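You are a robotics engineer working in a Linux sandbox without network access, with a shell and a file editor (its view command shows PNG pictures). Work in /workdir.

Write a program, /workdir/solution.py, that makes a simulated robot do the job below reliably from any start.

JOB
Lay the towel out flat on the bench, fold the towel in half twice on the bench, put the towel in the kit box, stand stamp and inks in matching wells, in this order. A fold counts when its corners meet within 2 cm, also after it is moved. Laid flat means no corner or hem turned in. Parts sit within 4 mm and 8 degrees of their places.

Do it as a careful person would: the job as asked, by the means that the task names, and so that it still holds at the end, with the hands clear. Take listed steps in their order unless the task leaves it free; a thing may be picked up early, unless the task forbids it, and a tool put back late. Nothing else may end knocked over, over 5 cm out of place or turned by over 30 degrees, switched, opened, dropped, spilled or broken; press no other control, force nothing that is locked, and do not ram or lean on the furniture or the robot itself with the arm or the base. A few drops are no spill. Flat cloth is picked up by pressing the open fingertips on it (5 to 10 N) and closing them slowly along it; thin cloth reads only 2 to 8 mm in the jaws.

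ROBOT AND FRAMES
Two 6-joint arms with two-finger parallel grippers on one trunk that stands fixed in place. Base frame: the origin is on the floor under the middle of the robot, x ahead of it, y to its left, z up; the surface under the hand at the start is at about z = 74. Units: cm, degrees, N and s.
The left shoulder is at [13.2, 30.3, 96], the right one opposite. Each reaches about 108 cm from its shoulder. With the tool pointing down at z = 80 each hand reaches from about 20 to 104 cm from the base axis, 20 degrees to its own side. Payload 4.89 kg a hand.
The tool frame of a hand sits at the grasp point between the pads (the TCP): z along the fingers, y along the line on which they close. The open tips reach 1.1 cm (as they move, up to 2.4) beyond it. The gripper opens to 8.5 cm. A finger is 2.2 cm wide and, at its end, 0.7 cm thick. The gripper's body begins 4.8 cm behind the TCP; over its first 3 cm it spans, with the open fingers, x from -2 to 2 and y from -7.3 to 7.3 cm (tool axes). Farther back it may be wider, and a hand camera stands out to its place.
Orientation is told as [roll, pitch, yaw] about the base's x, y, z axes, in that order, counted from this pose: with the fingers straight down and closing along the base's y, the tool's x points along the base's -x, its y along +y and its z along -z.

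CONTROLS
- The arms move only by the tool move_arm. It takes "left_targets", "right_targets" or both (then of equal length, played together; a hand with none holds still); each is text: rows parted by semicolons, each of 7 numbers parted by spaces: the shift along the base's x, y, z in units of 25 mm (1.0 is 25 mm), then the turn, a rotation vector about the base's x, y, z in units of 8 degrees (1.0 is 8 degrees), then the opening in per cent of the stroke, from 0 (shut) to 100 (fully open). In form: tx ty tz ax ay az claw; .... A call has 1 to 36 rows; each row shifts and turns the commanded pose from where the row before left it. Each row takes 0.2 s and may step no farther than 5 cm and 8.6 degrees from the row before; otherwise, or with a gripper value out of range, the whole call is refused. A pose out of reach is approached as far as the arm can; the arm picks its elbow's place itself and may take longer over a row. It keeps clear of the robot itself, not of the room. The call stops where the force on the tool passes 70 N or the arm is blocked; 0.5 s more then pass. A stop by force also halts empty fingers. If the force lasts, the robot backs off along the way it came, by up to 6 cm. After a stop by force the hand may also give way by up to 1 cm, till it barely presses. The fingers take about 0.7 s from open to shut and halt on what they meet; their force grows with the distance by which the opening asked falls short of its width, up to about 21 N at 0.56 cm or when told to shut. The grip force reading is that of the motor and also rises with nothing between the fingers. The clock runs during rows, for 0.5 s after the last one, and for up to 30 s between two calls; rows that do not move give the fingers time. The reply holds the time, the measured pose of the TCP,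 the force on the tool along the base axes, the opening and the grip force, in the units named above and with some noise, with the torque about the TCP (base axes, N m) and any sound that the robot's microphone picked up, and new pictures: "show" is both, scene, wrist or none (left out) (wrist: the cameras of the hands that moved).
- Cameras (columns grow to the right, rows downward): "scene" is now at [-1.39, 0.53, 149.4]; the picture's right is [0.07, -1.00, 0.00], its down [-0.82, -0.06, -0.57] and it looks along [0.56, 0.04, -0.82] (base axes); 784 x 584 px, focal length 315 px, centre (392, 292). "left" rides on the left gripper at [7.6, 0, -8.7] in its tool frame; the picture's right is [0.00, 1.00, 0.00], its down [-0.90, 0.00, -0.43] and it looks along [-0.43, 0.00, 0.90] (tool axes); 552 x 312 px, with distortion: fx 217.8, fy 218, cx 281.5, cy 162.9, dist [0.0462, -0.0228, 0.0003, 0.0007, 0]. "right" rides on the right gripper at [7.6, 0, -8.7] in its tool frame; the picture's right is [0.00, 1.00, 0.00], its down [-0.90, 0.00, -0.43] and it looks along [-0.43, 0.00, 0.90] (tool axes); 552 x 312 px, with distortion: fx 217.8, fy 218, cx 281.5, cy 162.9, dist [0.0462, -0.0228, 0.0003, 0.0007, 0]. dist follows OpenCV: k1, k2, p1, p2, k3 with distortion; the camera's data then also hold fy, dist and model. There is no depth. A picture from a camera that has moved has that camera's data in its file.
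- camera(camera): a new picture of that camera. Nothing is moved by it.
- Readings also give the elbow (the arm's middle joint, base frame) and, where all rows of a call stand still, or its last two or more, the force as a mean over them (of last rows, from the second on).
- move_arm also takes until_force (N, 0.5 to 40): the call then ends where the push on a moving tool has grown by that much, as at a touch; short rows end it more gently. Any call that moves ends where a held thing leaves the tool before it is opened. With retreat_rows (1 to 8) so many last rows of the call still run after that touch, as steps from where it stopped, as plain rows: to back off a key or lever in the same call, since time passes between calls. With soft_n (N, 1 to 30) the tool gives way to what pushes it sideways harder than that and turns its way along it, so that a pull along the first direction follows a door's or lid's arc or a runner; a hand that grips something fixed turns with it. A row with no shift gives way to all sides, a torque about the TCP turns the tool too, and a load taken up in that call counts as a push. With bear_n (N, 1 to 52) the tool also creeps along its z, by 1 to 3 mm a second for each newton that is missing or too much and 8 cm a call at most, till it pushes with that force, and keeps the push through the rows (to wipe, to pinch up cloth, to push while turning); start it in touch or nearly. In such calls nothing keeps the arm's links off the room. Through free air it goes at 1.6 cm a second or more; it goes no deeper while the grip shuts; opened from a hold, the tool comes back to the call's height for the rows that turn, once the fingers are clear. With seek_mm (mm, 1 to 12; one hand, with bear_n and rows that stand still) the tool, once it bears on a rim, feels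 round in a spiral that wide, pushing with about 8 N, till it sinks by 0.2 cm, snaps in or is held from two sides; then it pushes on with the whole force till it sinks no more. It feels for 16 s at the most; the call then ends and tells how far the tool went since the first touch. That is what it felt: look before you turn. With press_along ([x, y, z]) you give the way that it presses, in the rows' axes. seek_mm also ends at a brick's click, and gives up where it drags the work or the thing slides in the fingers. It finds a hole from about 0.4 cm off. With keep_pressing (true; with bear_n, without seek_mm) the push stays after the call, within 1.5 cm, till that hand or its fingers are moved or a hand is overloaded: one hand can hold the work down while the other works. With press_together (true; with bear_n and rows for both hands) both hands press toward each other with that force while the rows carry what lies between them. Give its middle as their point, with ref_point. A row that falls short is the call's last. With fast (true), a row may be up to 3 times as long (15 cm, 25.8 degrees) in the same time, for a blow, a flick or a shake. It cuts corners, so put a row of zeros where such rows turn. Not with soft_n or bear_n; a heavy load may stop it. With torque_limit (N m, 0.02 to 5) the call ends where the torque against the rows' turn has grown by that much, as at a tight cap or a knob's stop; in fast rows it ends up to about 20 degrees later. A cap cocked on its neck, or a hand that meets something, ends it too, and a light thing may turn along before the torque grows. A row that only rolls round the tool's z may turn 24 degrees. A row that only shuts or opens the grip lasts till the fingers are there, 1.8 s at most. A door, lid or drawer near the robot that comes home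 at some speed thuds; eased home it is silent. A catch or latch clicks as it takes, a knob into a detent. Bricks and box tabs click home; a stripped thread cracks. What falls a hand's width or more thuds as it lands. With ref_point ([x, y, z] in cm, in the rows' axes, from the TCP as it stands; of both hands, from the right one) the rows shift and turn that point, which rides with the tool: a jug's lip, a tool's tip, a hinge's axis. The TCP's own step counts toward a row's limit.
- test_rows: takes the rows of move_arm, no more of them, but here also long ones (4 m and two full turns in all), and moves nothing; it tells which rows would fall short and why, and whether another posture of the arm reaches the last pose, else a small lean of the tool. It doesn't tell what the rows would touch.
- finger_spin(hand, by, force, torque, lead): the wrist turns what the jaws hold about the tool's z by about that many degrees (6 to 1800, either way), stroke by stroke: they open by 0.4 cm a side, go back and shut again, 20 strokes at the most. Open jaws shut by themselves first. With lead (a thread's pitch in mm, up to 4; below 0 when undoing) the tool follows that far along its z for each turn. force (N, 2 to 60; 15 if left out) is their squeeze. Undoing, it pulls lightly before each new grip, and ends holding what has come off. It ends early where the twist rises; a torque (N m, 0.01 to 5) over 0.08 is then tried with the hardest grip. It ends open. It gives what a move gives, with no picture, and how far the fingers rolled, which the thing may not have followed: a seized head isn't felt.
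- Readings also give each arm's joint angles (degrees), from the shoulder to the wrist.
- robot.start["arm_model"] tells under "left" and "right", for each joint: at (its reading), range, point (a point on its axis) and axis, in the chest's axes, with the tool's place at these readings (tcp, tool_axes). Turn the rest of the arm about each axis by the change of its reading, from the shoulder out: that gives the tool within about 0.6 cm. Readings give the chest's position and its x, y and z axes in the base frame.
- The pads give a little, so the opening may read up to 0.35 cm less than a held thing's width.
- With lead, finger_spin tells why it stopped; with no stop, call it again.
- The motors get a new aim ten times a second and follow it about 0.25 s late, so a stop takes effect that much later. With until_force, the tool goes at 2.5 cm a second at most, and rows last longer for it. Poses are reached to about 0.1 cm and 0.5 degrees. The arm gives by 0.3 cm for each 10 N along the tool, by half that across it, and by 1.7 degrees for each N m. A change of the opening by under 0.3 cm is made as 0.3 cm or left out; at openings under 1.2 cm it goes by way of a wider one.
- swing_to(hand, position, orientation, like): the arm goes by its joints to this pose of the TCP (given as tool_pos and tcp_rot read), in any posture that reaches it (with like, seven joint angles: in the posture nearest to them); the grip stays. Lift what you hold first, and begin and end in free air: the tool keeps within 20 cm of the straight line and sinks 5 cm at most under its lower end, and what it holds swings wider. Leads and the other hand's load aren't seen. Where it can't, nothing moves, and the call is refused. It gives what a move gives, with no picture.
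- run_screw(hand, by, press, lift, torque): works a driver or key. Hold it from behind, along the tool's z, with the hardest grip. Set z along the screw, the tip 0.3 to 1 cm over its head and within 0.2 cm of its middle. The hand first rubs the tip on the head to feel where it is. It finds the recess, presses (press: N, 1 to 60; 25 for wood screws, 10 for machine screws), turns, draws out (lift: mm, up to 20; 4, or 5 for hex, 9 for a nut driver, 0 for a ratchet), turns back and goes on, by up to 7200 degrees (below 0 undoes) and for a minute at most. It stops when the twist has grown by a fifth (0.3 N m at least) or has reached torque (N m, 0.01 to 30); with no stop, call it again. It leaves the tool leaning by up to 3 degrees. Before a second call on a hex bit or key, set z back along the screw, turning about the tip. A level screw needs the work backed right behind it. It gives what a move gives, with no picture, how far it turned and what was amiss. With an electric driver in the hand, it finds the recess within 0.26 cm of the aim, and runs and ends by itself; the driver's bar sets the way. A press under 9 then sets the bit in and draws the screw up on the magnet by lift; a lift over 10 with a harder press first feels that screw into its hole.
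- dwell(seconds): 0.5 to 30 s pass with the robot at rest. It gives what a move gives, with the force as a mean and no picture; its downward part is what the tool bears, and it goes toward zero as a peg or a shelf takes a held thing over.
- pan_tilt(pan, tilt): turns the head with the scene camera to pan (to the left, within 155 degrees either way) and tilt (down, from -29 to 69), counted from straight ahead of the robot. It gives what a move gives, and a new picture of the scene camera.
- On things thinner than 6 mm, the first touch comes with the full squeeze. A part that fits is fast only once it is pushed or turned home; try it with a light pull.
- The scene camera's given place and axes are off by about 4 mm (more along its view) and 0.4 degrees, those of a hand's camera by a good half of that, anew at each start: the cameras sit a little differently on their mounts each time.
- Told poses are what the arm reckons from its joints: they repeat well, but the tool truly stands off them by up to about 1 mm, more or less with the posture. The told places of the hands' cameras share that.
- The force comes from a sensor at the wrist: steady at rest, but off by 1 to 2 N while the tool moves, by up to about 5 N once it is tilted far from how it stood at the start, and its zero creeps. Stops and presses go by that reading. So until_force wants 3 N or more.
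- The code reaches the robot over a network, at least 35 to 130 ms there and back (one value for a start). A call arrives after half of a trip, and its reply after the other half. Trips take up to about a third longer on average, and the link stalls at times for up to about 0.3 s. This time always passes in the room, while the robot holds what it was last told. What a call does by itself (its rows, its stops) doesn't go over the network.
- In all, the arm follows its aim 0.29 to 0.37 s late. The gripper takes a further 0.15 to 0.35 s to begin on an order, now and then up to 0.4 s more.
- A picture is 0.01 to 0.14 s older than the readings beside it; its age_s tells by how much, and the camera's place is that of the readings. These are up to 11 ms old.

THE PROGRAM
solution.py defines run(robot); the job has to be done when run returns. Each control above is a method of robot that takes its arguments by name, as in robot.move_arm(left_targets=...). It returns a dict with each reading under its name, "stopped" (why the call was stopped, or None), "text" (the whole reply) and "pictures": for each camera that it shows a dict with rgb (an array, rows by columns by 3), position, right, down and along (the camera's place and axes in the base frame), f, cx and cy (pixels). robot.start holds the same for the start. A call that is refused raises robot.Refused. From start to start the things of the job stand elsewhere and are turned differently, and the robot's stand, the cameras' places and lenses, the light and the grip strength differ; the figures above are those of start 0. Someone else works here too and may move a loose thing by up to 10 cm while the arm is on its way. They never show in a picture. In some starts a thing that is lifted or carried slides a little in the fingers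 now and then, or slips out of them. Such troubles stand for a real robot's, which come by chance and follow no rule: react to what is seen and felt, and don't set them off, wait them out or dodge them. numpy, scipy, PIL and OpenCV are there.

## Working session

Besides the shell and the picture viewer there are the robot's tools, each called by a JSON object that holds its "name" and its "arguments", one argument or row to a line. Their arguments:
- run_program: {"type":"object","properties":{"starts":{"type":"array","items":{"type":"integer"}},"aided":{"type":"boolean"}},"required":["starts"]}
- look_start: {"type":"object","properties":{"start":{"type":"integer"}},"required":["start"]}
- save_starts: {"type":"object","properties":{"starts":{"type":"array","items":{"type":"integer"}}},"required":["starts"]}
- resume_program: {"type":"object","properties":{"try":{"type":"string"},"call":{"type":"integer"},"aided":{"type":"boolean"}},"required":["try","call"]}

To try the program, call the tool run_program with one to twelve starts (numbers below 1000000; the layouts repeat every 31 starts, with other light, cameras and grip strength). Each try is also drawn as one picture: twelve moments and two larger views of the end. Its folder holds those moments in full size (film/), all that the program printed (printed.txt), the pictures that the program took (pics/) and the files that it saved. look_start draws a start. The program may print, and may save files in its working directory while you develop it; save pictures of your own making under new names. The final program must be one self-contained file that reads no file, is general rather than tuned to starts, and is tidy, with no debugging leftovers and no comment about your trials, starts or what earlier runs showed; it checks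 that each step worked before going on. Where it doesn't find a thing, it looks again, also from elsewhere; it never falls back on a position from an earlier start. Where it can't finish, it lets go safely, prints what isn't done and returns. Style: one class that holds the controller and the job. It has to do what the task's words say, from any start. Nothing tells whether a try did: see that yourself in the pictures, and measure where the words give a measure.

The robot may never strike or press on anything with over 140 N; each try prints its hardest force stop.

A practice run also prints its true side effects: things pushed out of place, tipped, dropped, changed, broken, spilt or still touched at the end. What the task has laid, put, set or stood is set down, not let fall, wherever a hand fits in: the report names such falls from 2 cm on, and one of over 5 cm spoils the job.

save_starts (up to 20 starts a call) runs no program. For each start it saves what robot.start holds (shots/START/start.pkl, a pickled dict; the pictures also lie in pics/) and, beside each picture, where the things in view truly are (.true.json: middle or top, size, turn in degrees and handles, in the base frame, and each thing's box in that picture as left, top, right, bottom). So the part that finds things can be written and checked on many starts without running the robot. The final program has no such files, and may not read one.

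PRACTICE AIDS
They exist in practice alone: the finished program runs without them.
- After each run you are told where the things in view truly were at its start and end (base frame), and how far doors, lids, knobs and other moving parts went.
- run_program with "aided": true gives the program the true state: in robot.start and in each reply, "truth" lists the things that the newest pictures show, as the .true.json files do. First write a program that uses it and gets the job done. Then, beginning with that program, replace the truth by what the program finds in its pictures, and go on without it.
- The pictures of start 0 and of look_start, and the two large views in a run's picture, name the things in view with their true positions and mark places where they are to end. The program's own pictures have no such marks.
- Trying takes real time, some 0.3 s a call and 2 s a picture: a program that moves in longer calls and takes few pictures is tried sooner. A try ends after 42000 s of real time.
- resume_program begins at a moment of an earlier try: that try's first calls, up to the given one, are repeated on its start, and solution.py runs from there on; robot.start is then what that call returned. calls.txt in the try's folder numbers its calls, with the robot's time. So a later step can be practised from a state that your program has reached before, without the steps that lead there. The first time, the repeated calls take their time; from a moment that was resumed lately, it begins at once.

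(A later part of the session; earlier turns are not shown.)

View /workdir/tmp/a.png

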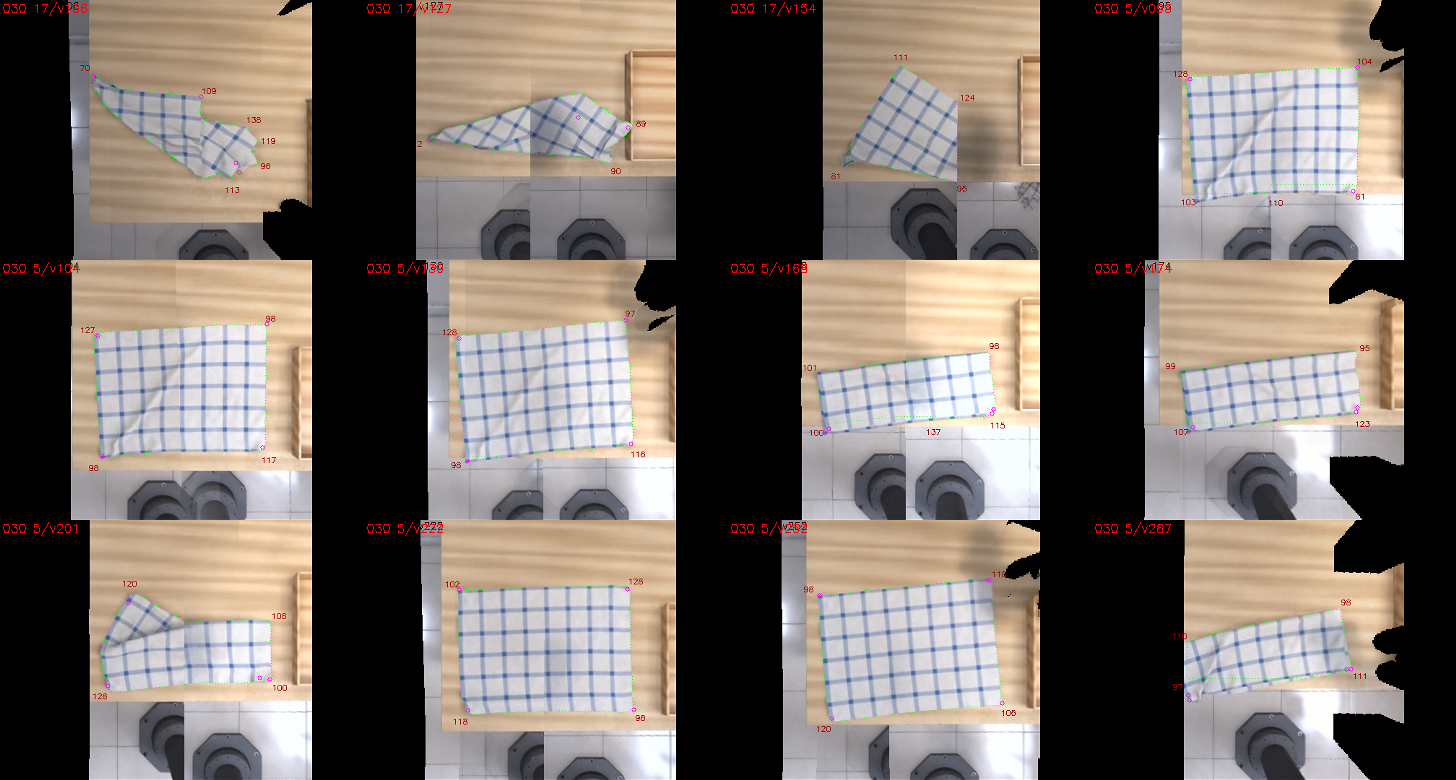

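```bash
cd /workdir && rm -f tmp/a.png; python3 - <<'EOF'
import sys; sys.path.insert(0,'dev'); from t5 import *
for r in recs('runs/030_start17'):
    if 146<=r[0]<=156: print(r[0],r[1],round(r[2]['time']),r[2]['right_tool_pos'],r[2]['left_tool_pos'],r[3]['towel']['own_corners'] if r[1]=='camera' else '')
EOF
ls runs/030_start17/pics/*.png | tail -14 | xargs -n1 basename | tr '\n' ' '; ls runs/030_start17/film | tr '\n' ' '; python3 dev/mont.py 2>&1 | tail -1; head -5 dev/mont.py
```

```text
146 move_arm 342 [94.83, 2.88, 106.81] [99.41, 51.62, 107.08] 
147 move_arm 347 [64.2, 5.47, 76.95] [68.57, 55.46, 76.95] 
148 move_arm 348 [64.2, 5.46, 76.95] [68.58, 55.46, 76.95] 
149 move_arm 351 [62.58, 4.11, 87.42] [67.24, 57.09, 87.4] 
150 move_arm 356 [62.59, 4.11, 87.42] [82.98, 37.17, 116.81] 
151 camera 356 [62.59, 4.11, 87.42] [82.98, 37.17, 116.81] [[64.4, 48.5, 75.8], [68.5, 9.3, 74.4], [70.3, -1.0, 79.9], [92.1, 33.0, 74.3]]
152 move_arm 359 [47.97, -38.05, 102.39] [83.0, 37.15, 116.81] 
153 move_arm 362 [47.98, -38.05, 102.38] [64.02, -0.23, 116.76] 
154 camera 362 [47.98, -38.05, 102.38] [64.02, -0.23, 116.76] [[58.6, -28.6, 0.1], [52.5, -11.5, 2.7], [32.5, -16.5, 0.1], [51.3, -7.1, 1.8]]
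155 move_arm 368 [48.0, -38.01, 102.39] [67.25, 51.82, 87.13] 
156 camera 368 [48.0, -38.01, 102.39] [67.25, 51.82, 87.13] [[58.6, -28.6, 0.1], [52.5, -11.5, 2.7], [32.5, -16.5, 0.1], [51.3, -7.1, 1.8]]
190_left.png 195_left.png 196_left.png 197_right.png 198_scene.png 200_scene.png 201_left.png 202_right.png 204_scene.png 205_left.png 206_right.png 208_scene.png 209_left.png 210_right.png 00_0s.png 01_16s.png 02_47s.png 03_69s.png 04_96s.png 05_128s.png 06_163s.png 07_209s.png 08_270s.png 09_318s.png 10_377s.png 11_389s.png IndexError: list index out of range
import sys,cv2,numpy as np,glob,os
def mont(files,out,cols=3,scale=1.0):
    ims=[]
    for f in files:
        im=cv2.imread(f) if isinstance(f,str) else f
```

```bash
cd /workdir && rm -f tmp/a.png; ls runs/030_start17/pics/1[78]*.png | xargs -n1 basename | tr '\n' ' '; python3 - <<'EOF'
import cv2,glob
f=sorted(glob.glob('runs/030_start17/pics/18*_left.png'))[-2]; print(f)
cv2.imwrite('tmp/a.png',cv2.resize(cv2.imread(f),None,fx=1.6,fy=1.6,interpolation=cv2.INTER_CUBIC))
EOF
```

```text
171_right.png 185_left.png 188_left.png runs/030_start17/pics/185_left.png
```

View /workdir/tmp/a.png

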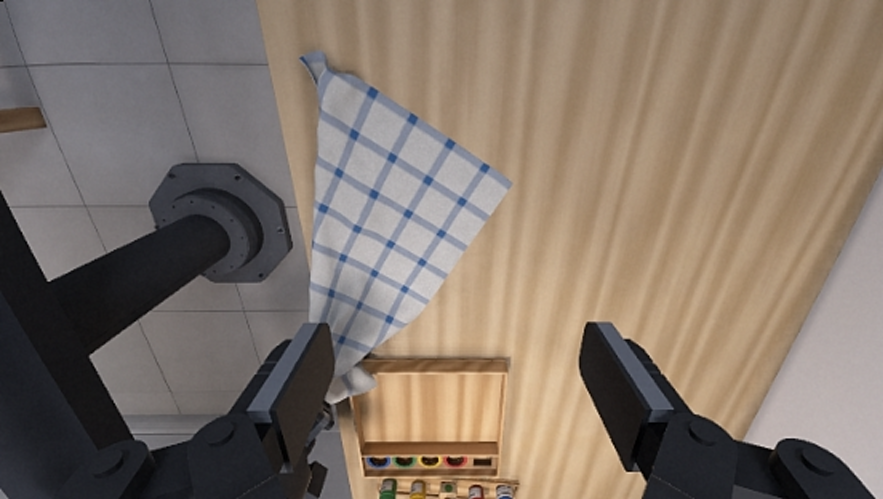

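```bash
cd /workdir && cat > tmp/i.py <<'EOF'
import sys,re,glob; sys.path.insert(0,'dev')
from off import *; from t5 import recs
j=job(0)
for run in sorted(glob.glob('runs/%s_*'%sys.argv[1])):
    L=open(run+'/log.txt').read(); R={r[0]:r for r in recs(run)}; o=[]; prev=None
    for l in L.split('\n'):
        if 'iron/stroke' in l:
            n=int(l.split()[0]); s=[]
            for h in HANDS:
                if ' '+h[0]+'[' not in l: continue
                j.state.update(R[n-1][2]); a=j.pose(h); j.state.update(R[n][2]); b=j.pose(h); way=j.unit((b-a)[:2])
                F=np.array(j.state[h+'_force']); T=np.array(j.state[h+'_torque'])-R[n+1][2][h+'_torque']; F=F-R[n+1][2][h+'_force']
                s.append('%s%.0f'%(h[0],100*np.array([-T[1],T[0]])@way/max(F[2],1)))
            o.append(''.join(s))
        if l.startswith('>> SEEN'):
            K=np.array(R[int(l.split()[2])][3]['towel']['own_corners'])
            if o and o[-1][0]!='(': o.append('(moved %s Z%s)'%(np.round(np.linalg.norm((K-prev)[:,:2],axis=1)).astype(int),K[:,2]-74.1))
            prev=K
    print(run[5:],*o)
EOF
python3 tmp/i.py 030; grep -hE '^>> pinch' runs/030_start{1,5,8,11,16}/log.txt | tail -0; for s in 1 5 8 11 16; do grep -A14 '>> FLAT' runs/030_start$s/log.txt | grep -E '^>> pinch' | cut -c10-; done
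```

```text
030_start1 l4r2 l4r-0 l1r4 l-0r2 (moved [4 3 6 5] Z[0.8 0.8 0.  0.9]) l1r-4 l4r1 (moved [ 6  5 34 36] Z[0.7 0.7 0.7 0.8])
030_start11 l5r-1 l0r0 l-4r-2 l-1r2 (moved [0 2 1 1] Z[0.  1.  0.  0.4]) l-4r-2 l-2r-2 (moved [ 0  0 33 34] Z[0.  0.9 0.5 0.3])
030_start16 l-1r-2 l-0r0 l1r-1 (moved [1 1 2 1] Z[0.  0.1 0.  1.8]) l-4r-2 l-0r-2 (moved [31 32  4  2] Z[0.4 1.6 0.  0.7])
030_start17
030_start2
030_start22 l5 l-0r0 l-1 l5r1 (moved [3 6 6 2] Z[0.1 0.  0.  0.3]) l2 l1r-3 l2 l1r-2 (moved [2 3 2 0] Z[0.2 0.  0.  0.3])
030_start5 l-4r4 l2r-1 l3r5 l-3 l0r5 l-2r3 (moved [12  6  7  8] Z[-0.5  0.   0.   1. ]) l-1r-1 l0r-0 l-1r5 l-6r1 (moved [6 3 5 6] Z[0.2 0.  0.  1. ]) l4r-1 l-2r0 (moved [ 3  4 34 34] Z[-0.5  0.   0.3  0.5]) l-0 l2r-2 l2r0 l-0r-2 l-5r-2 (moved [4 1 1 4] Z[0.  0.8 0.  0. ]) l7r-3 l-2r1 (moved [39 34  5  4] Z[-1.   0.2  0.  -3.8])
030_start8 l4r-0 l1r1 l-3r-1 l0r-4 (moved [0 2 1 1] Z[0.8 0.9 0.  0.3]) l2r-2 l4r2 (moved [ 7  2 32 33] Z[0.8 0.9 0.4 0.8])
150 l w 0.15 c2 [0.1 0.1 0.1] lean 2 sw 0 r w 0.3 c3 [ 0.1 -0.   1.1] lean 2 sw 0
138 l w 0.24 c3 [ 0.1 -0.   1. ] lean 2 sw 0 r w 0.15 c2 [-0.  -1.1 -0. ] lean 12 sw 0
260 l w 0.09 c0 [-0.  -0.3  0.1] lean 2 sw 0 r w 0.2 c1 [ 0.1 -0.9  0.7] lean 16 sw 0
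162 l w 0.17 c3 [-0.  -0.3  0.6] lean 2 sw 0 r w 0.07 c2 [ 1.9  0.2 -1.1] lean 2 sw 0
133 l w 0.15 c3 [0.  0.9 1.6] lean 10 sw 0 r w 0.0 c2 [-0.  -0.9 -0.3] lean 14 sw 0
112 l w 0.19 c1 [ 0.   1.1 -0.4] lean 20 sw 0 r w 0.0 c0 [ 2.2  0.  -1.5] lean 38 sw -15
```

```bash
cd /workdir && cat > tmp/k.py <<'EOF'
import sys; sys.path.insert(0,'dev'); from off import *; from t5 import recs
j=job(0); f=lambda v:str(np.round(v,1).tolist()).replace(' ','')
R={r[0]:r for r in recs('runs/'+sys.argv[1])}
for n in map(int,sys.argv[2:]):
    j.state.update(R[n][2]); print(n,f(R[n][3]['towel']['own_corners']) if R[n][1]=='camera' else ' '.join(f(j.pose(h))+'w%.2f'%j.width(h) for h in HANDS))
EOF
python3 tmp/k.py 030_start8 154 163 166 173 174 176 177; python3 tmp/k.py 030_start16 104 113 116 123 124 126 127; rm -f tmp/a.png; python3 dev/crop.py tmp/a.png 4 runs/030_start8/v{154,191}.png@180,180,120 runs/030_start16/v{104,139}.png@180,180,120 runs/030_start1/v{142,179}.png@180,180,120  runs/030_start11/v{125,162}.png@180,180,120
```

```text
154 [[62.2,48.8,74.9],[49.0,3.9,75.0],[81.6,-6.4,74.1],[95.2,38.8,74.4]]
163 [[62.6,48.9,74.9],[49.2,3.7,75.0],[81.3,-5.7,74.1],[93.1,37.6,75.8]]
166 [[62.6,48.9,74.9],[49.2,3.7,75.0],[81.3,-5.7,74.1],[93.1,37.6,75.8]]
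173 [[62.7,48.5,74.9],[49.5,3.4,75.0],[79.7,-1.7,75.5],[93.1,37.6,75.8]]
174 [64.2,46.8,75.2,24.9,16.5,-30.8]w0.14 [53.8,6.4,75.3,114.9,31.2,15.7]w0.20
176 [62.5,49.9,85.0,25.2,-0.2,-0.2]w1.63 [50.6,4.7,84.9,114.9,-0.1,0.2]w1.60
177 [[60.0,49.5,74.9],[50.5,3.9,75.0],[56.2,3.2,74.8],[69.1,47.5,75.1]]
104 [[106.9,-14.6,74.1],[102.6,32.6,74.2],[68.7,30.2,74.1],[73.5,-15.5,75.9]]
113 [[107.5,-13.8,74.2],[101.1,30.6,75.0],[68.9,29.8,74.1],[74.9,-16.0,75.9]]
116 [[107.5,-13.8,74.2],[101.1,30.6,75.0],[68.9,29.8,74.1],[74.9,-16.0,75.9]]
123 [[105.9,-9.8,74.9],[101.1,30.6,75.0],[69.2,29.1,74.1],[76.0,-16.5,75.9]]
124 [70.8,28.4,75.1,-134.8,15.3,-13.2]w0.19 [74.0,-11.8,75.2,134.9,23.1,26.5]w0.29
126 [68.2,30.7,85.1,-135.0,0.1,0.1]w1.60 [71.7,-14.5,85.0,135.4,-0.1,-0.1]w1.57
127 [[71.4,-14.5,76.6],[73.3,28.6,74.5],[68.3,28.5,74.1],[75.5,-16.9,75.5]]
```

View /workdir/tmp/a.png

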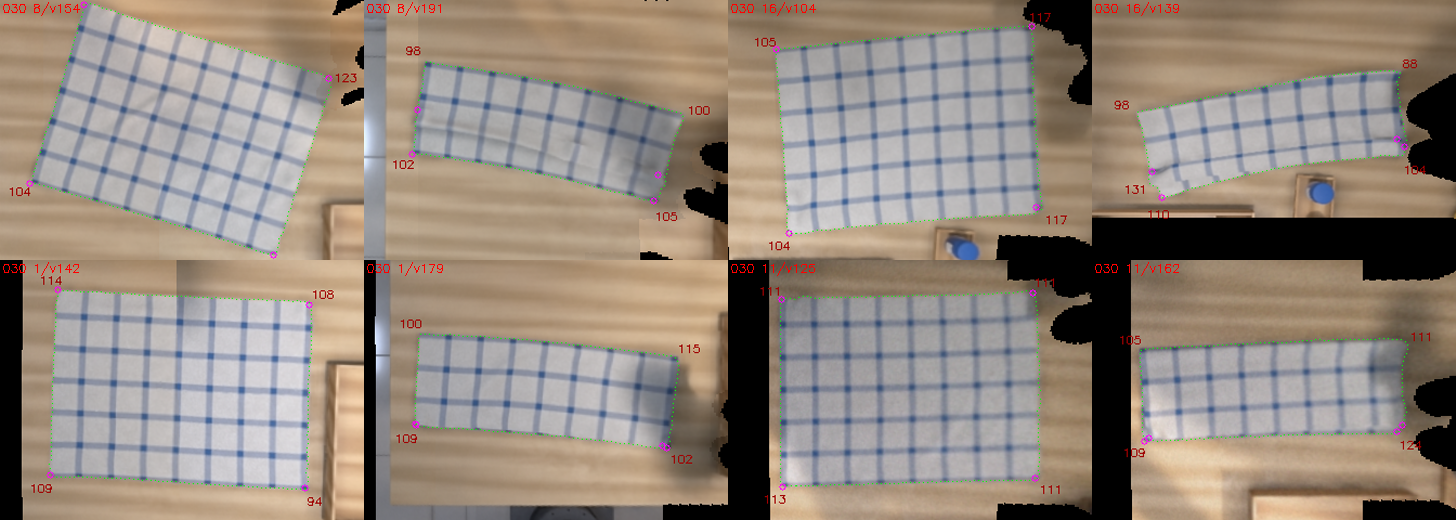

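```bash
cd /workdir && grep -E '^1(29|3[0-9]) ' runs/030_start22/log.txt | cut -d' ' -f1,4- | sed -E 's/ F\[[^]]*\]//g' | cut -c1-150 | tail -7; python3 dev/rep.py 030_start22:134,138 | cut -c1-330; grep -E '^>> ' runs/030_start2/log.txt | grep -vE 'SEEN|pinch' | cut -c4-70 | tr '\n' ';'; grep -E '^2(4[5-9]|5[0-9]) ' runs/030_start2/log.txt | cut -d' ' -f1,4- | sed -E 's/ F\[[^]]*\]//g' | cut -c1-150; python3 dev/rep.py 030_start2:251 | cut -c1-300
```

```text
132 take/pinch/lift  l[91.2,74.3,75.6,93.8,-3.3,21.9] w0.17 r[73.8,34.5,75.6,25.1,23.3,13.3] w0.25 
133 fold_lengthwise/take scene 
134 fold_lengthwise/carry  l[66.0,84.0,79.4,37.4,10.9,-26.1] w0.17 r[47.7,44.0,79.5,107.7,31.3,12.6] w0.2 
135 put_down  l[66.0,84.1,77.0,37.4,10.9,-26.0] w0.17 r[47.8,44.0,77.1,107.6,31.2,12.7] w0.2 
136 put_down/set_jaws  l[66.0,84.1,77.0,37.4,10.9,-26.0] w2.97 r[47.8,44.0,77.1,107.6,31.2,12.7] w3.0 
137 put_down  l[66.0,84.0,82.5,37.5,10.8,-25.9] w2.97 r[47.8,44.0,79.5,107.6,31.2,12.7] w3.0 
138 travel/make_way/park  r[47.8,44.0,79.8,107.6,31.2,12.7] w3.0 
030_start22 134 right hand out of reach, approached as far as the arm can: row 19 (row 19: the arm would meet the other arm; short by 0.4 cm and 1.0 degrees) | left joints allow a turn about the tool's z of: [150.0, -190.0] | right joints allow a turn about the tool's z of: [220.0, -120.0] [-54.2, 48.3, 0.0, 70.3, 102.9, 66.2, -
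030_start22 138 right hand out of reach, approached as far as the arm can: row 1 (row 1: the arm would meet the other arm; short by 1.9 cm and 0.0 degrees) | right joints allow a turn about the tool's z of: [220.0, -120.0] [-54.2, 46.2, 0.0, 69.1, 99.7, 66.3, -20.1] [61.7, 67.1, 0.0, 45.7, 140.1, 110.7, -51.0]
@site [72. 53.] -35.0;trail done 33;spread FAILED at 40 the towel is not where it was;put_down done 42;spread FAILED at 57 a hand did not get to its place;put_down done 60;spread FAILED at 85 a hand did not get to its place;put_down done 88;spread FAILED at 94 a hand did not get to its place;put_down done 96;spread FAILED at 104 a hand did not get to its place;put_down done 106;spread FAILED at 114 a hand did not get to its place;put_down done 116;spread FAILED at 124 a hand did not get to its place;put_down done 126;spread FAILED at 134 a hand did not get to its place;put_down done 136;spread FAILED at 144 a hand did not get to its place;put_down done 146;trail done 171;trail done 186;spread FAILED at 191 a hand did not get to its place;put_down done 193;spread FAILED at 197 a hand did not get to its place;put_down done 199;spread FAILED at 203 a hand did not get to its place;put_down done 205;spread FAILED at 209 a hand did not get to its place;put_down done 211;trail done 224;put_down done 233;spread FAILED at 247 a hand did not get to its place;put_down done 250;find_towel FAILED at 251 a hand did not get to its place;245 lay_flat/spread  l[84.5,70.8,112.5,55.3,8.5,3.9] w0.28 r[59.6,35.3,112.3,55.0,14.7,21.0] w0.24 stopped in row 15 (left hand): the force on the too
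246 lay_flat/spread/carry  l[100.6,58.7,109.9,55.0,27.2,5.4] w0.28 r[76.5,24.1,109.9,54.9,20.7,19.3] w0.24 
247 lay_flat/spread/carry  l[72.8,78.1,76.4,10.4,6.2,-34.2] w0.24 r[49.5,43.0,77.5,98.4,34.1,6.8] w0.24 
248 lay_flat/put_down  l[72.8,78.1,77.0,10.4,6.2,-34.1] w0.24 r[49.6,42.9,77.0,98.4,33.6,6.6] w0.24 
249 lay_flat/put_down/set_jaws  l[72.9,78.2,77.0,10.4,6.2,-34.1] w2.96 r[49.6,42.9,77.0,98.4,33.6,6.6] w3.04 
250 lay_flat/put_down  l[72.8,78.2,78.7,10.4,6.2,-34.1] w2.96 r[49.6,43.0,77.8,98.4,33.6,6.6] w3.04 
251 travel/make_way/park  r[49.6,42.9,77.9,98.4,33.6,6.6] w3.04 
030_start2 251 right hand out of reach, approached as far as the arm can: row 1 (row 1: the arm would meet the other arm; short by 2.1 cm and 0.0 degrees) | right joints allow a turn about the tool's z of: [210.0, -130.0] [-48.0, 56.5, 0.0, 55.9, 89.4, 63.2, -43.0] [61.7, 70.9, 0.0, 40.1, 134.3, 115
```

```bash
cd /workdir && python3 - <<'EOF'
import sys; sys.path.insert(0,'dev'); from off import *
j=job(22); A=np.array
for l,r in (([66.0,84.0,79.4,37.4,10.9,-26.1],[47.7,44.0,79.5,107.7,31.3,12.6]),([72.8,78.1,76.4,10.4,6.2,-34.2],[49.5,43.0,77.5,98.4,34.1,6.8]),(j.parked('left'),[30.0,18.7,78.0,89.6,25.0,-0.3])):
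    l,r=A(l),A(r); print(round(j.room_between({'left':l,'right':r}),1),'parked',round(j.room_between({'left':j.parked('left'),'right':r}),1),end=' | ')
    for k in (.7,.4,0):
      for z in (75,85):
        q=j.leaned('right',j.at(r,z,r[3],k*r[4:])); print(k,z,q[4:],round(j.room_between({'left':l,'right':q}),1),end='; ')
    print()
EOF
python3 dev/rep.py 030_start2:57,85,94,191 | cut -c1-200;  grep -E '^(57|85|94|191) ' runs/030_start2/log.txt | cut -d' ' -f1,4- | sed -E 's/ F\[[^]]*\]//g' | cut -c1-150
```

```text
-0.9 parked 3.0 | 0.7 75 [21.9  8.8] 2.7; 0.7 85 [21.9  8.8] 1.0; 0.4 75 [12.5  5. ] 5.0; 0.4 85 [12.8  5.7] 3.6; 0 75 [3.6 7.5] 8.4; 0 85 [4.6 9.5] 8.0; 
-2.5 parked 3.4 | 0.7 75 [23.9  4.8] 0.8; 0.7 85 [23.9  4.8] -0.9; 0.4 75 [13.6  2.7] 3.7; 0.4 85 [14.5  4.5] 2.3; 0 75 [3.7 7.1] 8.5; 0 85 [4.8 9.3] 7.3; 
0.5 parked 0.5 | 0.7 75 [17.5 -0.2] 2.4; 0.7 85 [17.5 -0.2] 2.2; 0.4 75 [10.  -0.1] 4.7; 0.4 85 [10.  -0.1] 4.8; 0 75 [ 0. -0.] 8.2; 0 85 [ 0. -0.] 8.1; 
030_start2 57 right hand out of reach, approached as far as the arm can: row 17 (row 17: the arm would meet the other arm; short by 0.5 cm and 1.0 degrees) | left joints allow a turn about the tool's 
030_start2 85 right hand out of reach, approached as far as the arm can: row 17 (row 17: the arm would meet the other arm; short by 0.8 cm and 1.0 degrees) | left joints allow a turn about the tool's 
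030_start2 94 right hand out of reach, approached as far as the arm can: row 19 (row 19: the arm would meet the other arm; short by 1.8 cm and 2.0 degrees) | left joints allow a turn about the tool's 
030_start2 191 right hand out of reach, approached as far as the arm can: row 20 (row 20: the arm would meet the other arm; short by 1.0 cm and 1.0 degrees) | left joints allow a turn about the tool's
57 lay_flat/spread/carry  l[76.7,80.6,78.0,12.5,6.9,-32.1] w0.16 r[48.0,39.0,78.3,96.8,32.8,6.3] w0.36 
85 lay_flat/spread/carry  l[77.9,82.3,78.0,12.7,7.2,-32.5] w0.16 r[46.8,37.1,78.6,96.3,32.8,6.3] w0.2 
94 take/close_up/travel  l[81.2,80.7,85.5,-37.7,0.0,-0.3] w8.52 r[43.6,40.3,85.9,89.2,3.7,7.9] w8.52 
191 take/close_up/travel  l[84.9,82.5,85.5,-7.6,-0.1,-0.4] w8.52 r[47.2,46.8,85.8,94.5,10.1,20.9] w8.48 
```

```bash
cd /workdir && cat > tmp/ps.py <<'EOF'
import re,glob,sys,numpy as np
S=[]
for f in sum([glob.glob(f'runs/{p}_*/log.txt') for p in sys.argv[1:]],[]):
    op={}
    for l in open(f):
        if 'pinch/touch_down/travel' in l:
            for h,w in re.findall(r'([lr])\[[^]]*\] F\[[^]]*\] w([\d.]+)',l): op[h]=float(w)
        if l.startswith('>> SEEN'): flat=int(l.split()[4])>95
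        if l.startswith('>> pinch'):
            for h,w,d,le,sw in re.findall(r'([lr]) w ([\d.]+) c\d \[([^]]*)\] lean (\d+) sw (-?\d+)',l):
                S.append((op[h]-.8,float(w),int(le),abs(int(sw)),flat,*map(float,d.split())))
S=np.array(S)
for lo,hi in ((2.2,2.6),(2.6,3.5),(3.5,4.4)):
    for a,b in ((0,5),(5,21),(21,45)):
      for fl in (0,1):
        s=S[(S[:,0]>lo)&(S[:,0]<hi)&(S[:,2]>=a)&(S[:,2]<b)&(S[:,4]==fl)]
        if len(s): print('bite',lo,'lean',a,'flat',fl,'n',len(s),np.histogram(s[:,1],[0,.03,.095,.155,.25,2])[0],'corner in',(abs(s[:,5])<.4).sum())
EOF
python3 tmp/ps.py 015 016 017 030
```

```text
Traceback (most recent call last):
  File "/workdir/tmp/ps.py", line 11, in <module>
    S.append((op[h]-.8,float(w),int(le),abs(int(sw)),flat,*map(float,d.split())))
              ~~^^^
KeyError: 'l'
```

```bash
cd /workdir && sed -i "s/if 'pinch\/touch_down\/travel' in l:/if 'pinch\/touch_down\/travel' in l or 'pinch\/travel' in l:/" tmp/ps.py; python3 tmp/ps.py 015 016 017 030
```

```text
bite 2.2 lean 0 flat 0 n 150 [44  5 19 64 18] corner in 85
bite 2.2 lean 0 flat 1 n 25 [ 2  3  4 13  3] corner in 21
bite 2.2 lean 5 flat 0 n 16 [1 1 1 8 5] corner in 7
bite 2.2 lean 5 flat 1 n 8 [1 0 2 5 0] corner in 8
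bite 2.2 lean 21 flat 0 n 8 [2 0 1 1 4] corner in 2
bite 2.2 lean 21 flat 1 n 5 [1 0 0 3 1] corner in 4
bite 2.6 lean 0 flat 0 n 68 [ 3  1  8 36 20] corner in 50
bite 2.6 lean 0 flat 1 n 11 [0 0 2 7 2] corner in 10
bite 2.6 lean 5 flat 0 n 4 [0 0 0 3 1] corner in 3
bite 2.6 lean 5 flat 1 n 6 [0 0 0 6 0] corner in 6
bite 2.6 lean 21 flat 0 n 2 [0 0 0 2 0] corner in 2
bite 2.6 lean 21 flat 1 n 3 [0 0 0 2 1] corner in 3
bite 3.5 lean 0 flat 0 n 60 [ 4  0  0 27 29] corner in 46
bite 3.5 lean 0 flat 1 n 9 [0 0 0 8 1] corner in 9
bite 3.5 lean 5 flat 0 n 8 [0 0 0 1 7] corner in 4
bite 3.5 lean 5 flat 1 n 2 [0 0 1 1 0] corner in 2
bite 3.5 lean 21 flat 0 n 3 [0 0 0 0 3] corner in 3
bite 3.5 lean 21 flat 1 n 1 [0 0 0 0 1] corner in 1
```

```bash
cd /workdir && rm -f tmp/a.png; python3 - <<'EOF'
import cv2,glob,numpy as np,json
T=[]
for run,c in (('030_start8',[62,26,74]),('030_start16',[79,7,74])):
    for cam,k in (('scene',-1),('left',-1)):
        f=sorted(glob.glob(f'runs/{run}/pics/*_{cam}.png'))[k]; m=json.load(open(f[:-3]+'json')); d=np.array(c)-m['position']
        z=d@m['along']; u=m['cx']+m['f']*(d@m['right'])/z; v=m['cy']+m['f']*(d@m['down'])/z; s=380/(56*m['f']/z)
        im=cv2.warpAffine(cv2.imread(f),np.float32([[s,0,190-s*u],[0,s,190-s*v]]),(380,380),flags=cv2.INTER_CUBIC); T.append(im)
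cv2.imwrite('tmp/a.png',np.hstack(T))
EOF
```

```text
(no output)
```

View /workdir/tmp/a.png

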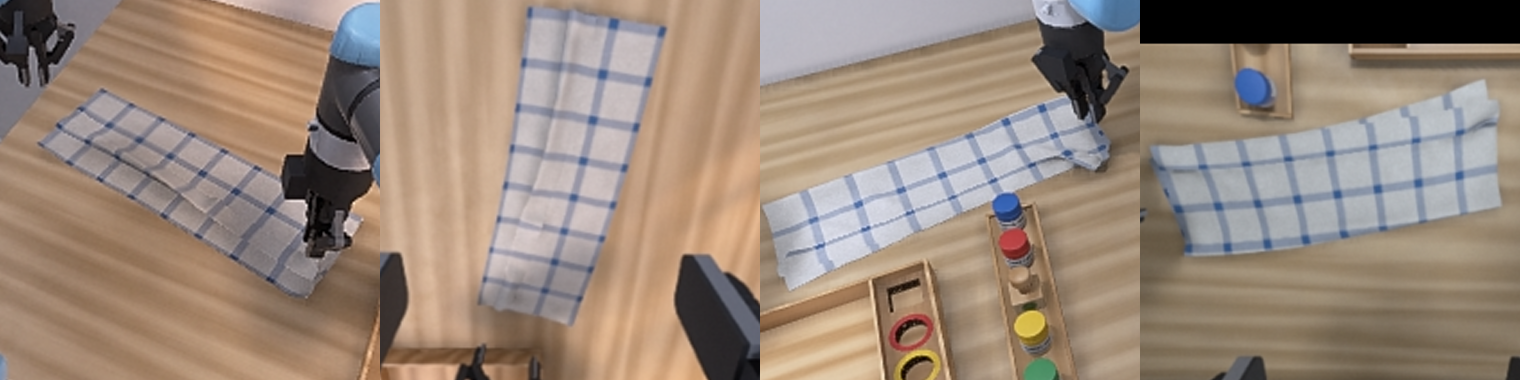

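```bash
cd /workdir && cat > tmp/e.py <<'EOF'
import sys; sys.path.insert(0,'dev')
from ed import *
H='50_towel_hold.py'
sub('00_head.py','ARM_GAP = 2.5 ','ARM_GAP = 3.5 ')
sub('00_head.py','BITES = (2.4, 4.2, 3.2, 5.4)     # how much of a corner a pinch takes in, try after try\n',
 'BITES = (2.4, 4.2, 3.2, 5.4)    # how much of a corner a pinch takes in, try after try\nFOLDING_BITES = (2.7, 3.2, 2.9, 3.8)\n')
method('10_arm.py','travel','''
    def risen(self, hand, z):
        """The hand's pose, upright and at least this high."""
        pose = self.pose(hand)
        return self.at(pose, max(pose[2], z), pose[3])

    def travel(self, goals, over=BENCH_Z + 12, **options):
        """Take empty hands to their goals, high enough to pass over all that is on the bench."""
        def paths():
            return {hand: [self.risen(hand, over), self.shifted(goal, z=max(goal[2], over)), goal]
                    for hand, goal in goals.items()}

        if len(goals) == 1:
            self.make_way(*paths().popitem())
        if not self.move(paths(), **options):
            if self.state["stopped"]:
                raise RuntimeError(self.state["stopped"])
            self.park(*(hand for hand in HANDS if hand not in self.holding()))
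            self.go(paths(), **options)
''')
sub('10_arm.py','''        idle = OTHER[hand]
        poses = np.vstack([np.linspace(a, b, 5) for a, b in zip(waypoints, waypoints[1:])])
''','''        idle, stops = OTHER[hand], [self.pose(hand), *waypoints]
        poses = np.vstack([np.linspace(a, b, 5) for a, b in zip(stops, stops[1:])])
''')
method('10_arm.py','park','''
    def park(self, *hands):
        self.go({hand: [self.risen(hand, BENCH_Z + 14), self.parked(hand)] for hand in hands})
''')
sub(H,'[pose] + paths[hands[0]]','paths[hands[0]]'); sub(H,'[start] + rise','rise')
sub('60_fold.py','[self.pose(hand)] + plan.path','plan.path'); sub('60_fold.py','[start] + path','path')
sub(H,'''        self.set_jaws(HANDS, 3.0)
        self.move({hand: [self.shifted(self.pose(hand), z=max(self.pose(hand)[2], BENCH_Z + 14))]
                   for hand in HANDS})
''','''        self.set_jaws(HANDS, 3.0)
        self.move({hand: [self.risen(hand, BENCH_Z + 8)] for hand in HANDS})
        self.shake_off(HANDS)
''')
sub(H,'''BENCH_Z + 11, pose[3])]
                   for hand, pose in poses.items()}, step=2.5)
''','''BENCH_Z + 8, pose[3])]
                   for hand, pose in poses.items()}, step=2.5)
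        self.shake_off(outs)

    def shake_off(self, hands):
        """Open wide before rising, so that no cloth stays draped on a finger."""
        self.set_jaws(hands, STROKE)
        self.lift(hands, 5)
''')
s=open('src/'+H).read().replace('[hands.pop()], 3.0','[hands.pop()], STROKE').replace('set_jaws(["right"], 3.0)','set_jaws(["right"], STROKE)'); open('src/'+H,'w').write(s)
sub(H,'''            changes = (np.outer(shifts, [*way, 0, 0, 0, 0])
                       - np.outer(self.roll_over(thickness, widths), [0, 0, 0, 0, *way]))
''','''            sinking = self.shortening(np.maximum(widths, widths[0]))
            changes = np.column_stack([np.outer(shifts, way), -sinking, 0 * widths,
                                       -np.outer(self.roll_over(thickness, widths), way)])
''')
method(H,'roll_over','''
    @staticmethod
    def roll_over(step, opening):
        """The roll that sets the outer fingertip lower than the inner one by this step."""
        return np.minimum(np.degrees(step / (opening + 0.7)), 16.0)

    @staticmethod
    def shortening(opening):
        """How far the fingertips draw back as the jaws open."""
        return 1.3 * (np.maximum(opening, 0) / STROKE) ** 2.5
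''')
sub('20_see.py','short = 1.3 * (2 * half / STROKE) ** 2.5','short = self.shortening(2 * half)')
method(H,'iron','''
    def iron(self, corners, strokes, inset=1.7):
        """Pin the cloth with one finger, and sweep it out to the corner with the other."""
        for name in strokes:
            poses, ways = {}, {}
            for hand, corner in corners.items():
                way = getattr(corner, name)
                middle = corner.point - inset * corner.out + (inset - 3.7) * way
                pose = self.stance(hand, middle, way, 7.4)
                if pose is not None:
                    poses[hand] = pose - [*3.0 * way, 0, 0, *self.roll_over(-HOVER, 1.2) * way]
                    ways[hand] = way
            if poses:
                self.touch_down(poses, dict.fromkeys(poses, 1.2))
                self.stroke(ways, 7.2, 5, (1, 8, 6), -HOVER)
                self.lift(poses, 9)
''')
sub('00_head.py','OUTLINE_STEP = 0.2\n','HOVER = 0.12                    # of a smoothing finger over the cloth, so as not to drag it\nOUTLINE_STEP = 0.2\n')
sub(H,'(1.1 if "iron" in steps[-1:] else 0.5)','(0.9 + 0.2 * steps[-2:].count("iron"))')
sub(H,'''                    steps.append("iron")
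                    for pair in self.corners_of(shape).values():
                        self.iron({hand: tip for hand, tip in pair.items() if tip.missing > 1.3}, ["out"])
                        self.iron(pair)
''','''                    strokes = ("aside", "ahead") if "iron" in steps[-1:] else ("out",)
                    steps.append("iron")
                    for pair in self.corners_of(shape).values():
                        self.iron({hand: tip for hand, tip in pair.items()
                                   if tip.missing > 0.55 or sides > 0.9}, strokes)
''')
sub(H,'self.on_bench(shape.outline).min() > 1\n','self.on_bench(shape.outline).min() > 2\n')
sub(H,'def take(self, grips):','def take(self, grips, bites=BITES, firm=0.155):')
sub(H,'for bite in BITES:','for bite in bites:')
sub(H,'(0.155 if bite == BITES[0] else 0.12)','(firm if bite == bites[0] else 0.115)')
sub(H,'''        self.move({hand: [self.shifted(self.pose(hand), (hand == "left") * (TOWEL_DIAGONAL - span) * self.site.left)]
                   for hand in HANDS}, step=0.5, ease=1, until_force=3)
        span = self.gap(*map(self.pose, HANDS)) - 1.2
''','''        span = self.tauten(TOWEL_DIAGONAL, {"left": 1.0, "right": 0.0})
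''')
sub(H,'''    def spread(self, grips):''','''    def tauten(self, most, shares):
        """Draw the hands apart until the cloth pulls.  Gives the span at which it is just taut."""
        across = (self.pose("left") - self.pose("right"))[:2]
        extra = most * self.unit(across) - across
        self.move({hand: [self.shifted(self.pose(hand), SIDE[hand] * share * extra)]
                   for hand, share in shares.items()},
                  step=0.5 * max(shares.values()), ease=1, until_force=3)
        return self.gap(*map(self.pose, HANDS)) - 1.2

    def spread(self, grips):''')
sub(H,'''        drop = TOWEL_SHORT - 1.5 if span < TOWEL_LONG else TOWEL_LONG * TOWEL_SHORT / TOWEL_DIAGONAL
        near = 1.5 - TOWEL_SHORT / 2
''','''        drop = TOWEL_SHORT - 1.5 if span < TOWEL_LONG else TOWEL_LONG * TOWEL_SHORT / TOWEL_DIAGONAL
        near = TOWEL_SHORT / 2 - drop
''')
sub('30_survey.py','edge - points @ way)','edge - points @ way + 1.2 * min(way[0], 0))')
sub('30_survey.py','''                margins.append(self.clearance(near) - 4.0)
''','''                x, y = (near - self.arms[hand].base[:2]).T
                margins += [self.clearance(near) - 4.0, 31 + 29 * SIDE[hand] * np.arctan2(y, x)]
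''')
method('60_fold.py','fold_lengthwise','''
    def fold_lengthwise(self, shape):
        """Bring the far hem over onto the near one, taut so that it can't roll under."""
        corners = self.corners_of(shape)
        grips, goals = self.take(self.plan_pair(corners["far"]), FOLDING_BITES, 0.115), corners["near"]
        starts = {hand: self.pose(hand) for hand in HANDS}
        self.carry({hand: [self.shifted(start, 3 * goals[hand].ahead, BENCH_Z + 5.5)]
                    for hand, start in starts.items()}, step=2.0)
        span = self.tauten(TOWEL_LONG + 0.5, dict.fromkeys(HANDS, 0.5))
        left, right = (self.mirrored(shape, grips[hand].anchor, [1, 0, 3, 2]) for hand in HANDS)
        paths = {}
        for hand, goal in goals.items():
            place = (left + right) / 2 + SIDE[hand] * span / 2 * self.unit(left - right)
            start = self.shifted(starts[hand], (span - self.gap(*starts.values())) / 2 * goal.aside)
            last = self.laying_pose(hand, place, BENCH_Z + 1.2, grips[hand].last_yaw, goal.out)
            paths[hand] = [self.shifted((1 - part) * start + part * last, z=BENCH_Z + height)
                           for part, height in FOLDING_ARC]
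        self.carry(paths, step=2.0)
        self.release({hand: goal.out for hand, goal in goals.items()})
        self.towel_near = shape.centre + TOWEL_SHORT / 4 * goals["left"].ahead
        self.iron(goals, ("out", "aside"))
''')
sub('00_head.py','FOLDING_BITES =','FOLDING_ARC = ((0.14, 6.5), (0.42, 12.5), (0.6, 12.5), (0.92, 5.5), (0.95, 1.3), (1.0, 1.2))\nFOLDING_BITES =')
sub('60_fold.py','["aside"], 2.8','("aside",), 2.8')
sub('dev/x.py','''@guarded''','''def _iron(self,corners,strokes,*a):
    for s in strokes:
        KitJob.iron(self,corners,(s,),*a)
        if self.phase: self.call('camera',camera='scene'); gaps(self,self.phase+'.'+s)
    log('>> iron done',self.n)
Dev.iron=_iron
@guarded''')
sub('dev/x.py','range(2)','range(3)'); sub('dev/x.py','>700','>950')
EOF
python3 tmp/e.py && dev/build.sh dev/harness.py dev/x.py && python3 tmp/p.py 0 2 8 11 12 16 17 22 26 && python3 -m pyflakes dev/core.py; python3 - <<'EOF'
import sys; sys.path.insert(0,'/workdir/dev')
from off import *
for s in (2,8,16,22,26,4):
    j=job(s); print(s,j.site.centre,j.site.angle,round(j.site.score,2),end=' | ')
EOF
```

```text
0 4 l [75,-17,74,0,10,3] [0,-35] | ready [34,0] r [11,0] [5,0] | l 13 f0 l0 [76,20,-135]; 0.6
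2 4 r [75,23,74,0,16,-3] [0,35] | ready [34,0] r [11,0] [15,0] | l 13 f0 l0 [76,4,135]; 0.6
8 4 r [71,19,74,5,0,-3] [-3,35] | ready [34,0] l [11,0] [15,0] | r 13 f0 l0 [76,-15,116]; 0.7
11 4 l [69,-16,74,0,0,3] [0,-35] | ready [34,0] l [11,0] [15,0] | l 13 f0 l0 [71,8,-135]; 0.5
12 4 r [71,23,74,0,10,-3] [0,35] | ready [34,0] r [11,0] [5,0] | r 13 f0 l0 [72,4,135]; 0.4
16 3 l [80,28,74,-5,0,-3] [10,22] | ready [34,0] r [11,10] [15,0] | l 13 f0 l0 [80,6,109]; 0.5
17 2 l [74,7,74,-5,0,3] [-3,-35] | ready [34,0] r [16,24] [15,0] | r 13 f8 l38 [104,15,-137]; 2.4
22 2 l [60,37,74,-30,2,3] [-13,-28] | ready [34,0] l [11,0] [15,0] | l 13 f0 l0 [82,43,-150]; 0.4
26 2 l [63,6,74,-20,1,3] [-12,-33] | ready [34,0] l [11,0] [15,0] | l 13 f4 l0 [79,13,-145]; 0.9
2 [83.  1.] 0.0 -0.37 | 8 [81. -2.] 5.0 -0.23 | 16 [87.  6.] -5.0 -1.04 | 22 [78. 52.] -30.0 -2.34 | 26 [79. 24.] -20.0 -0.36 | 4 [70. 34.] 0.0 -0.51 | 
python3.13: No module named pyflakes
```

```bash
cd /workdir && python3 - <<'EOF'
import sys; sys.path.insert(0,'/workdir/dev')
from ed import *
method('50_towel_hold.py','laying_pose','''
    def laying_pose(self, hand, point, z, yaw, out):
        """A pose for setting an edge down with the fingers sloping along the cloth."""
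        other = OTHER[hand]
        beside = self.parked(other)
        if other in self.holding():
            beside = self.shifted(self.risen(other, z), point - self.pose(hand)[:2], z)
        for slope in (35, 28, 20, 10, 0):
            pose = self.leaned(hand, self.at(point, z, yaw, -slope * out))
            if (not self.posture(hand, pose).cramped
                    and self.room_between({hand: pose, other: beside}) > ARM_GAP
                    and min(self.headroom(self.shifted(pose, by), 1.6) for by in (0, 2 * out)) > 0.7):
                break
        return pose
''')
EOF
dev/build.sh dev/harness.py dev/x.py; cat > dev/lint.py <<'EOF'
import ast,re,sys,inspect
sys.path.insert(0,'/workdir/dev'); import core
src=open('/workdir/dev/core.py').read(); T=ast.parse(src); K=core.KitJob
attrs={n.attr for n in ast.walk(T) if isinstance(n,ast.Attribute) and isinstance(n.ctx,ast.Store)}
for n in ast.walk(T):
    if isinstance(n,ast.Attribute) and isinstance(n.value,ast.Name) and n.value.id=='self' and n.attr not in attrs and not hasattr(K,n.attr): print('missing',n.attr,n.lineno)
    if isinstance(n,ast.Call) and isinstance(n.func,ast.Attribute) and getattr(n.func.value,'id','')=='self' and hasattr(K,n.func.attr) and not any(isinstance(a,ast.Starred) for a in n.args):
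        st=isinstance(vars(K).get(n.func.attr),staticmethod)
        try: inspect.signature(getattr(K,n.func.attr)).bind(*[0]*(len(n.args)+(not st)),**{k.arg:0 for k in n.keywords if k.arg})
        except TypeError as e: print('sig',n.func.attr,n.lineno,e)
    if isinstance(n,ast.Name) and n.id.isupper() and not hasattr(core,n.id): print('undefined',n.id)
for name in [*vars(K),*vars(core)]:
    if not name.startswith('__') and len(re.findall(r'\b'+name+r'\b',src))<2: print('unused',name)
print(len(src.split('\n')),'lines;',sum(len(l)>100 for l in src.split('\n')),'long')
EOF
python3 dev/lint.py
```

```text
unused survey
unused lay_flat
unused fold_lengthwise
unused fold_crosswise
unused box_towel
unused least_squares
unused KitJob
1662 lines; 39 long
```

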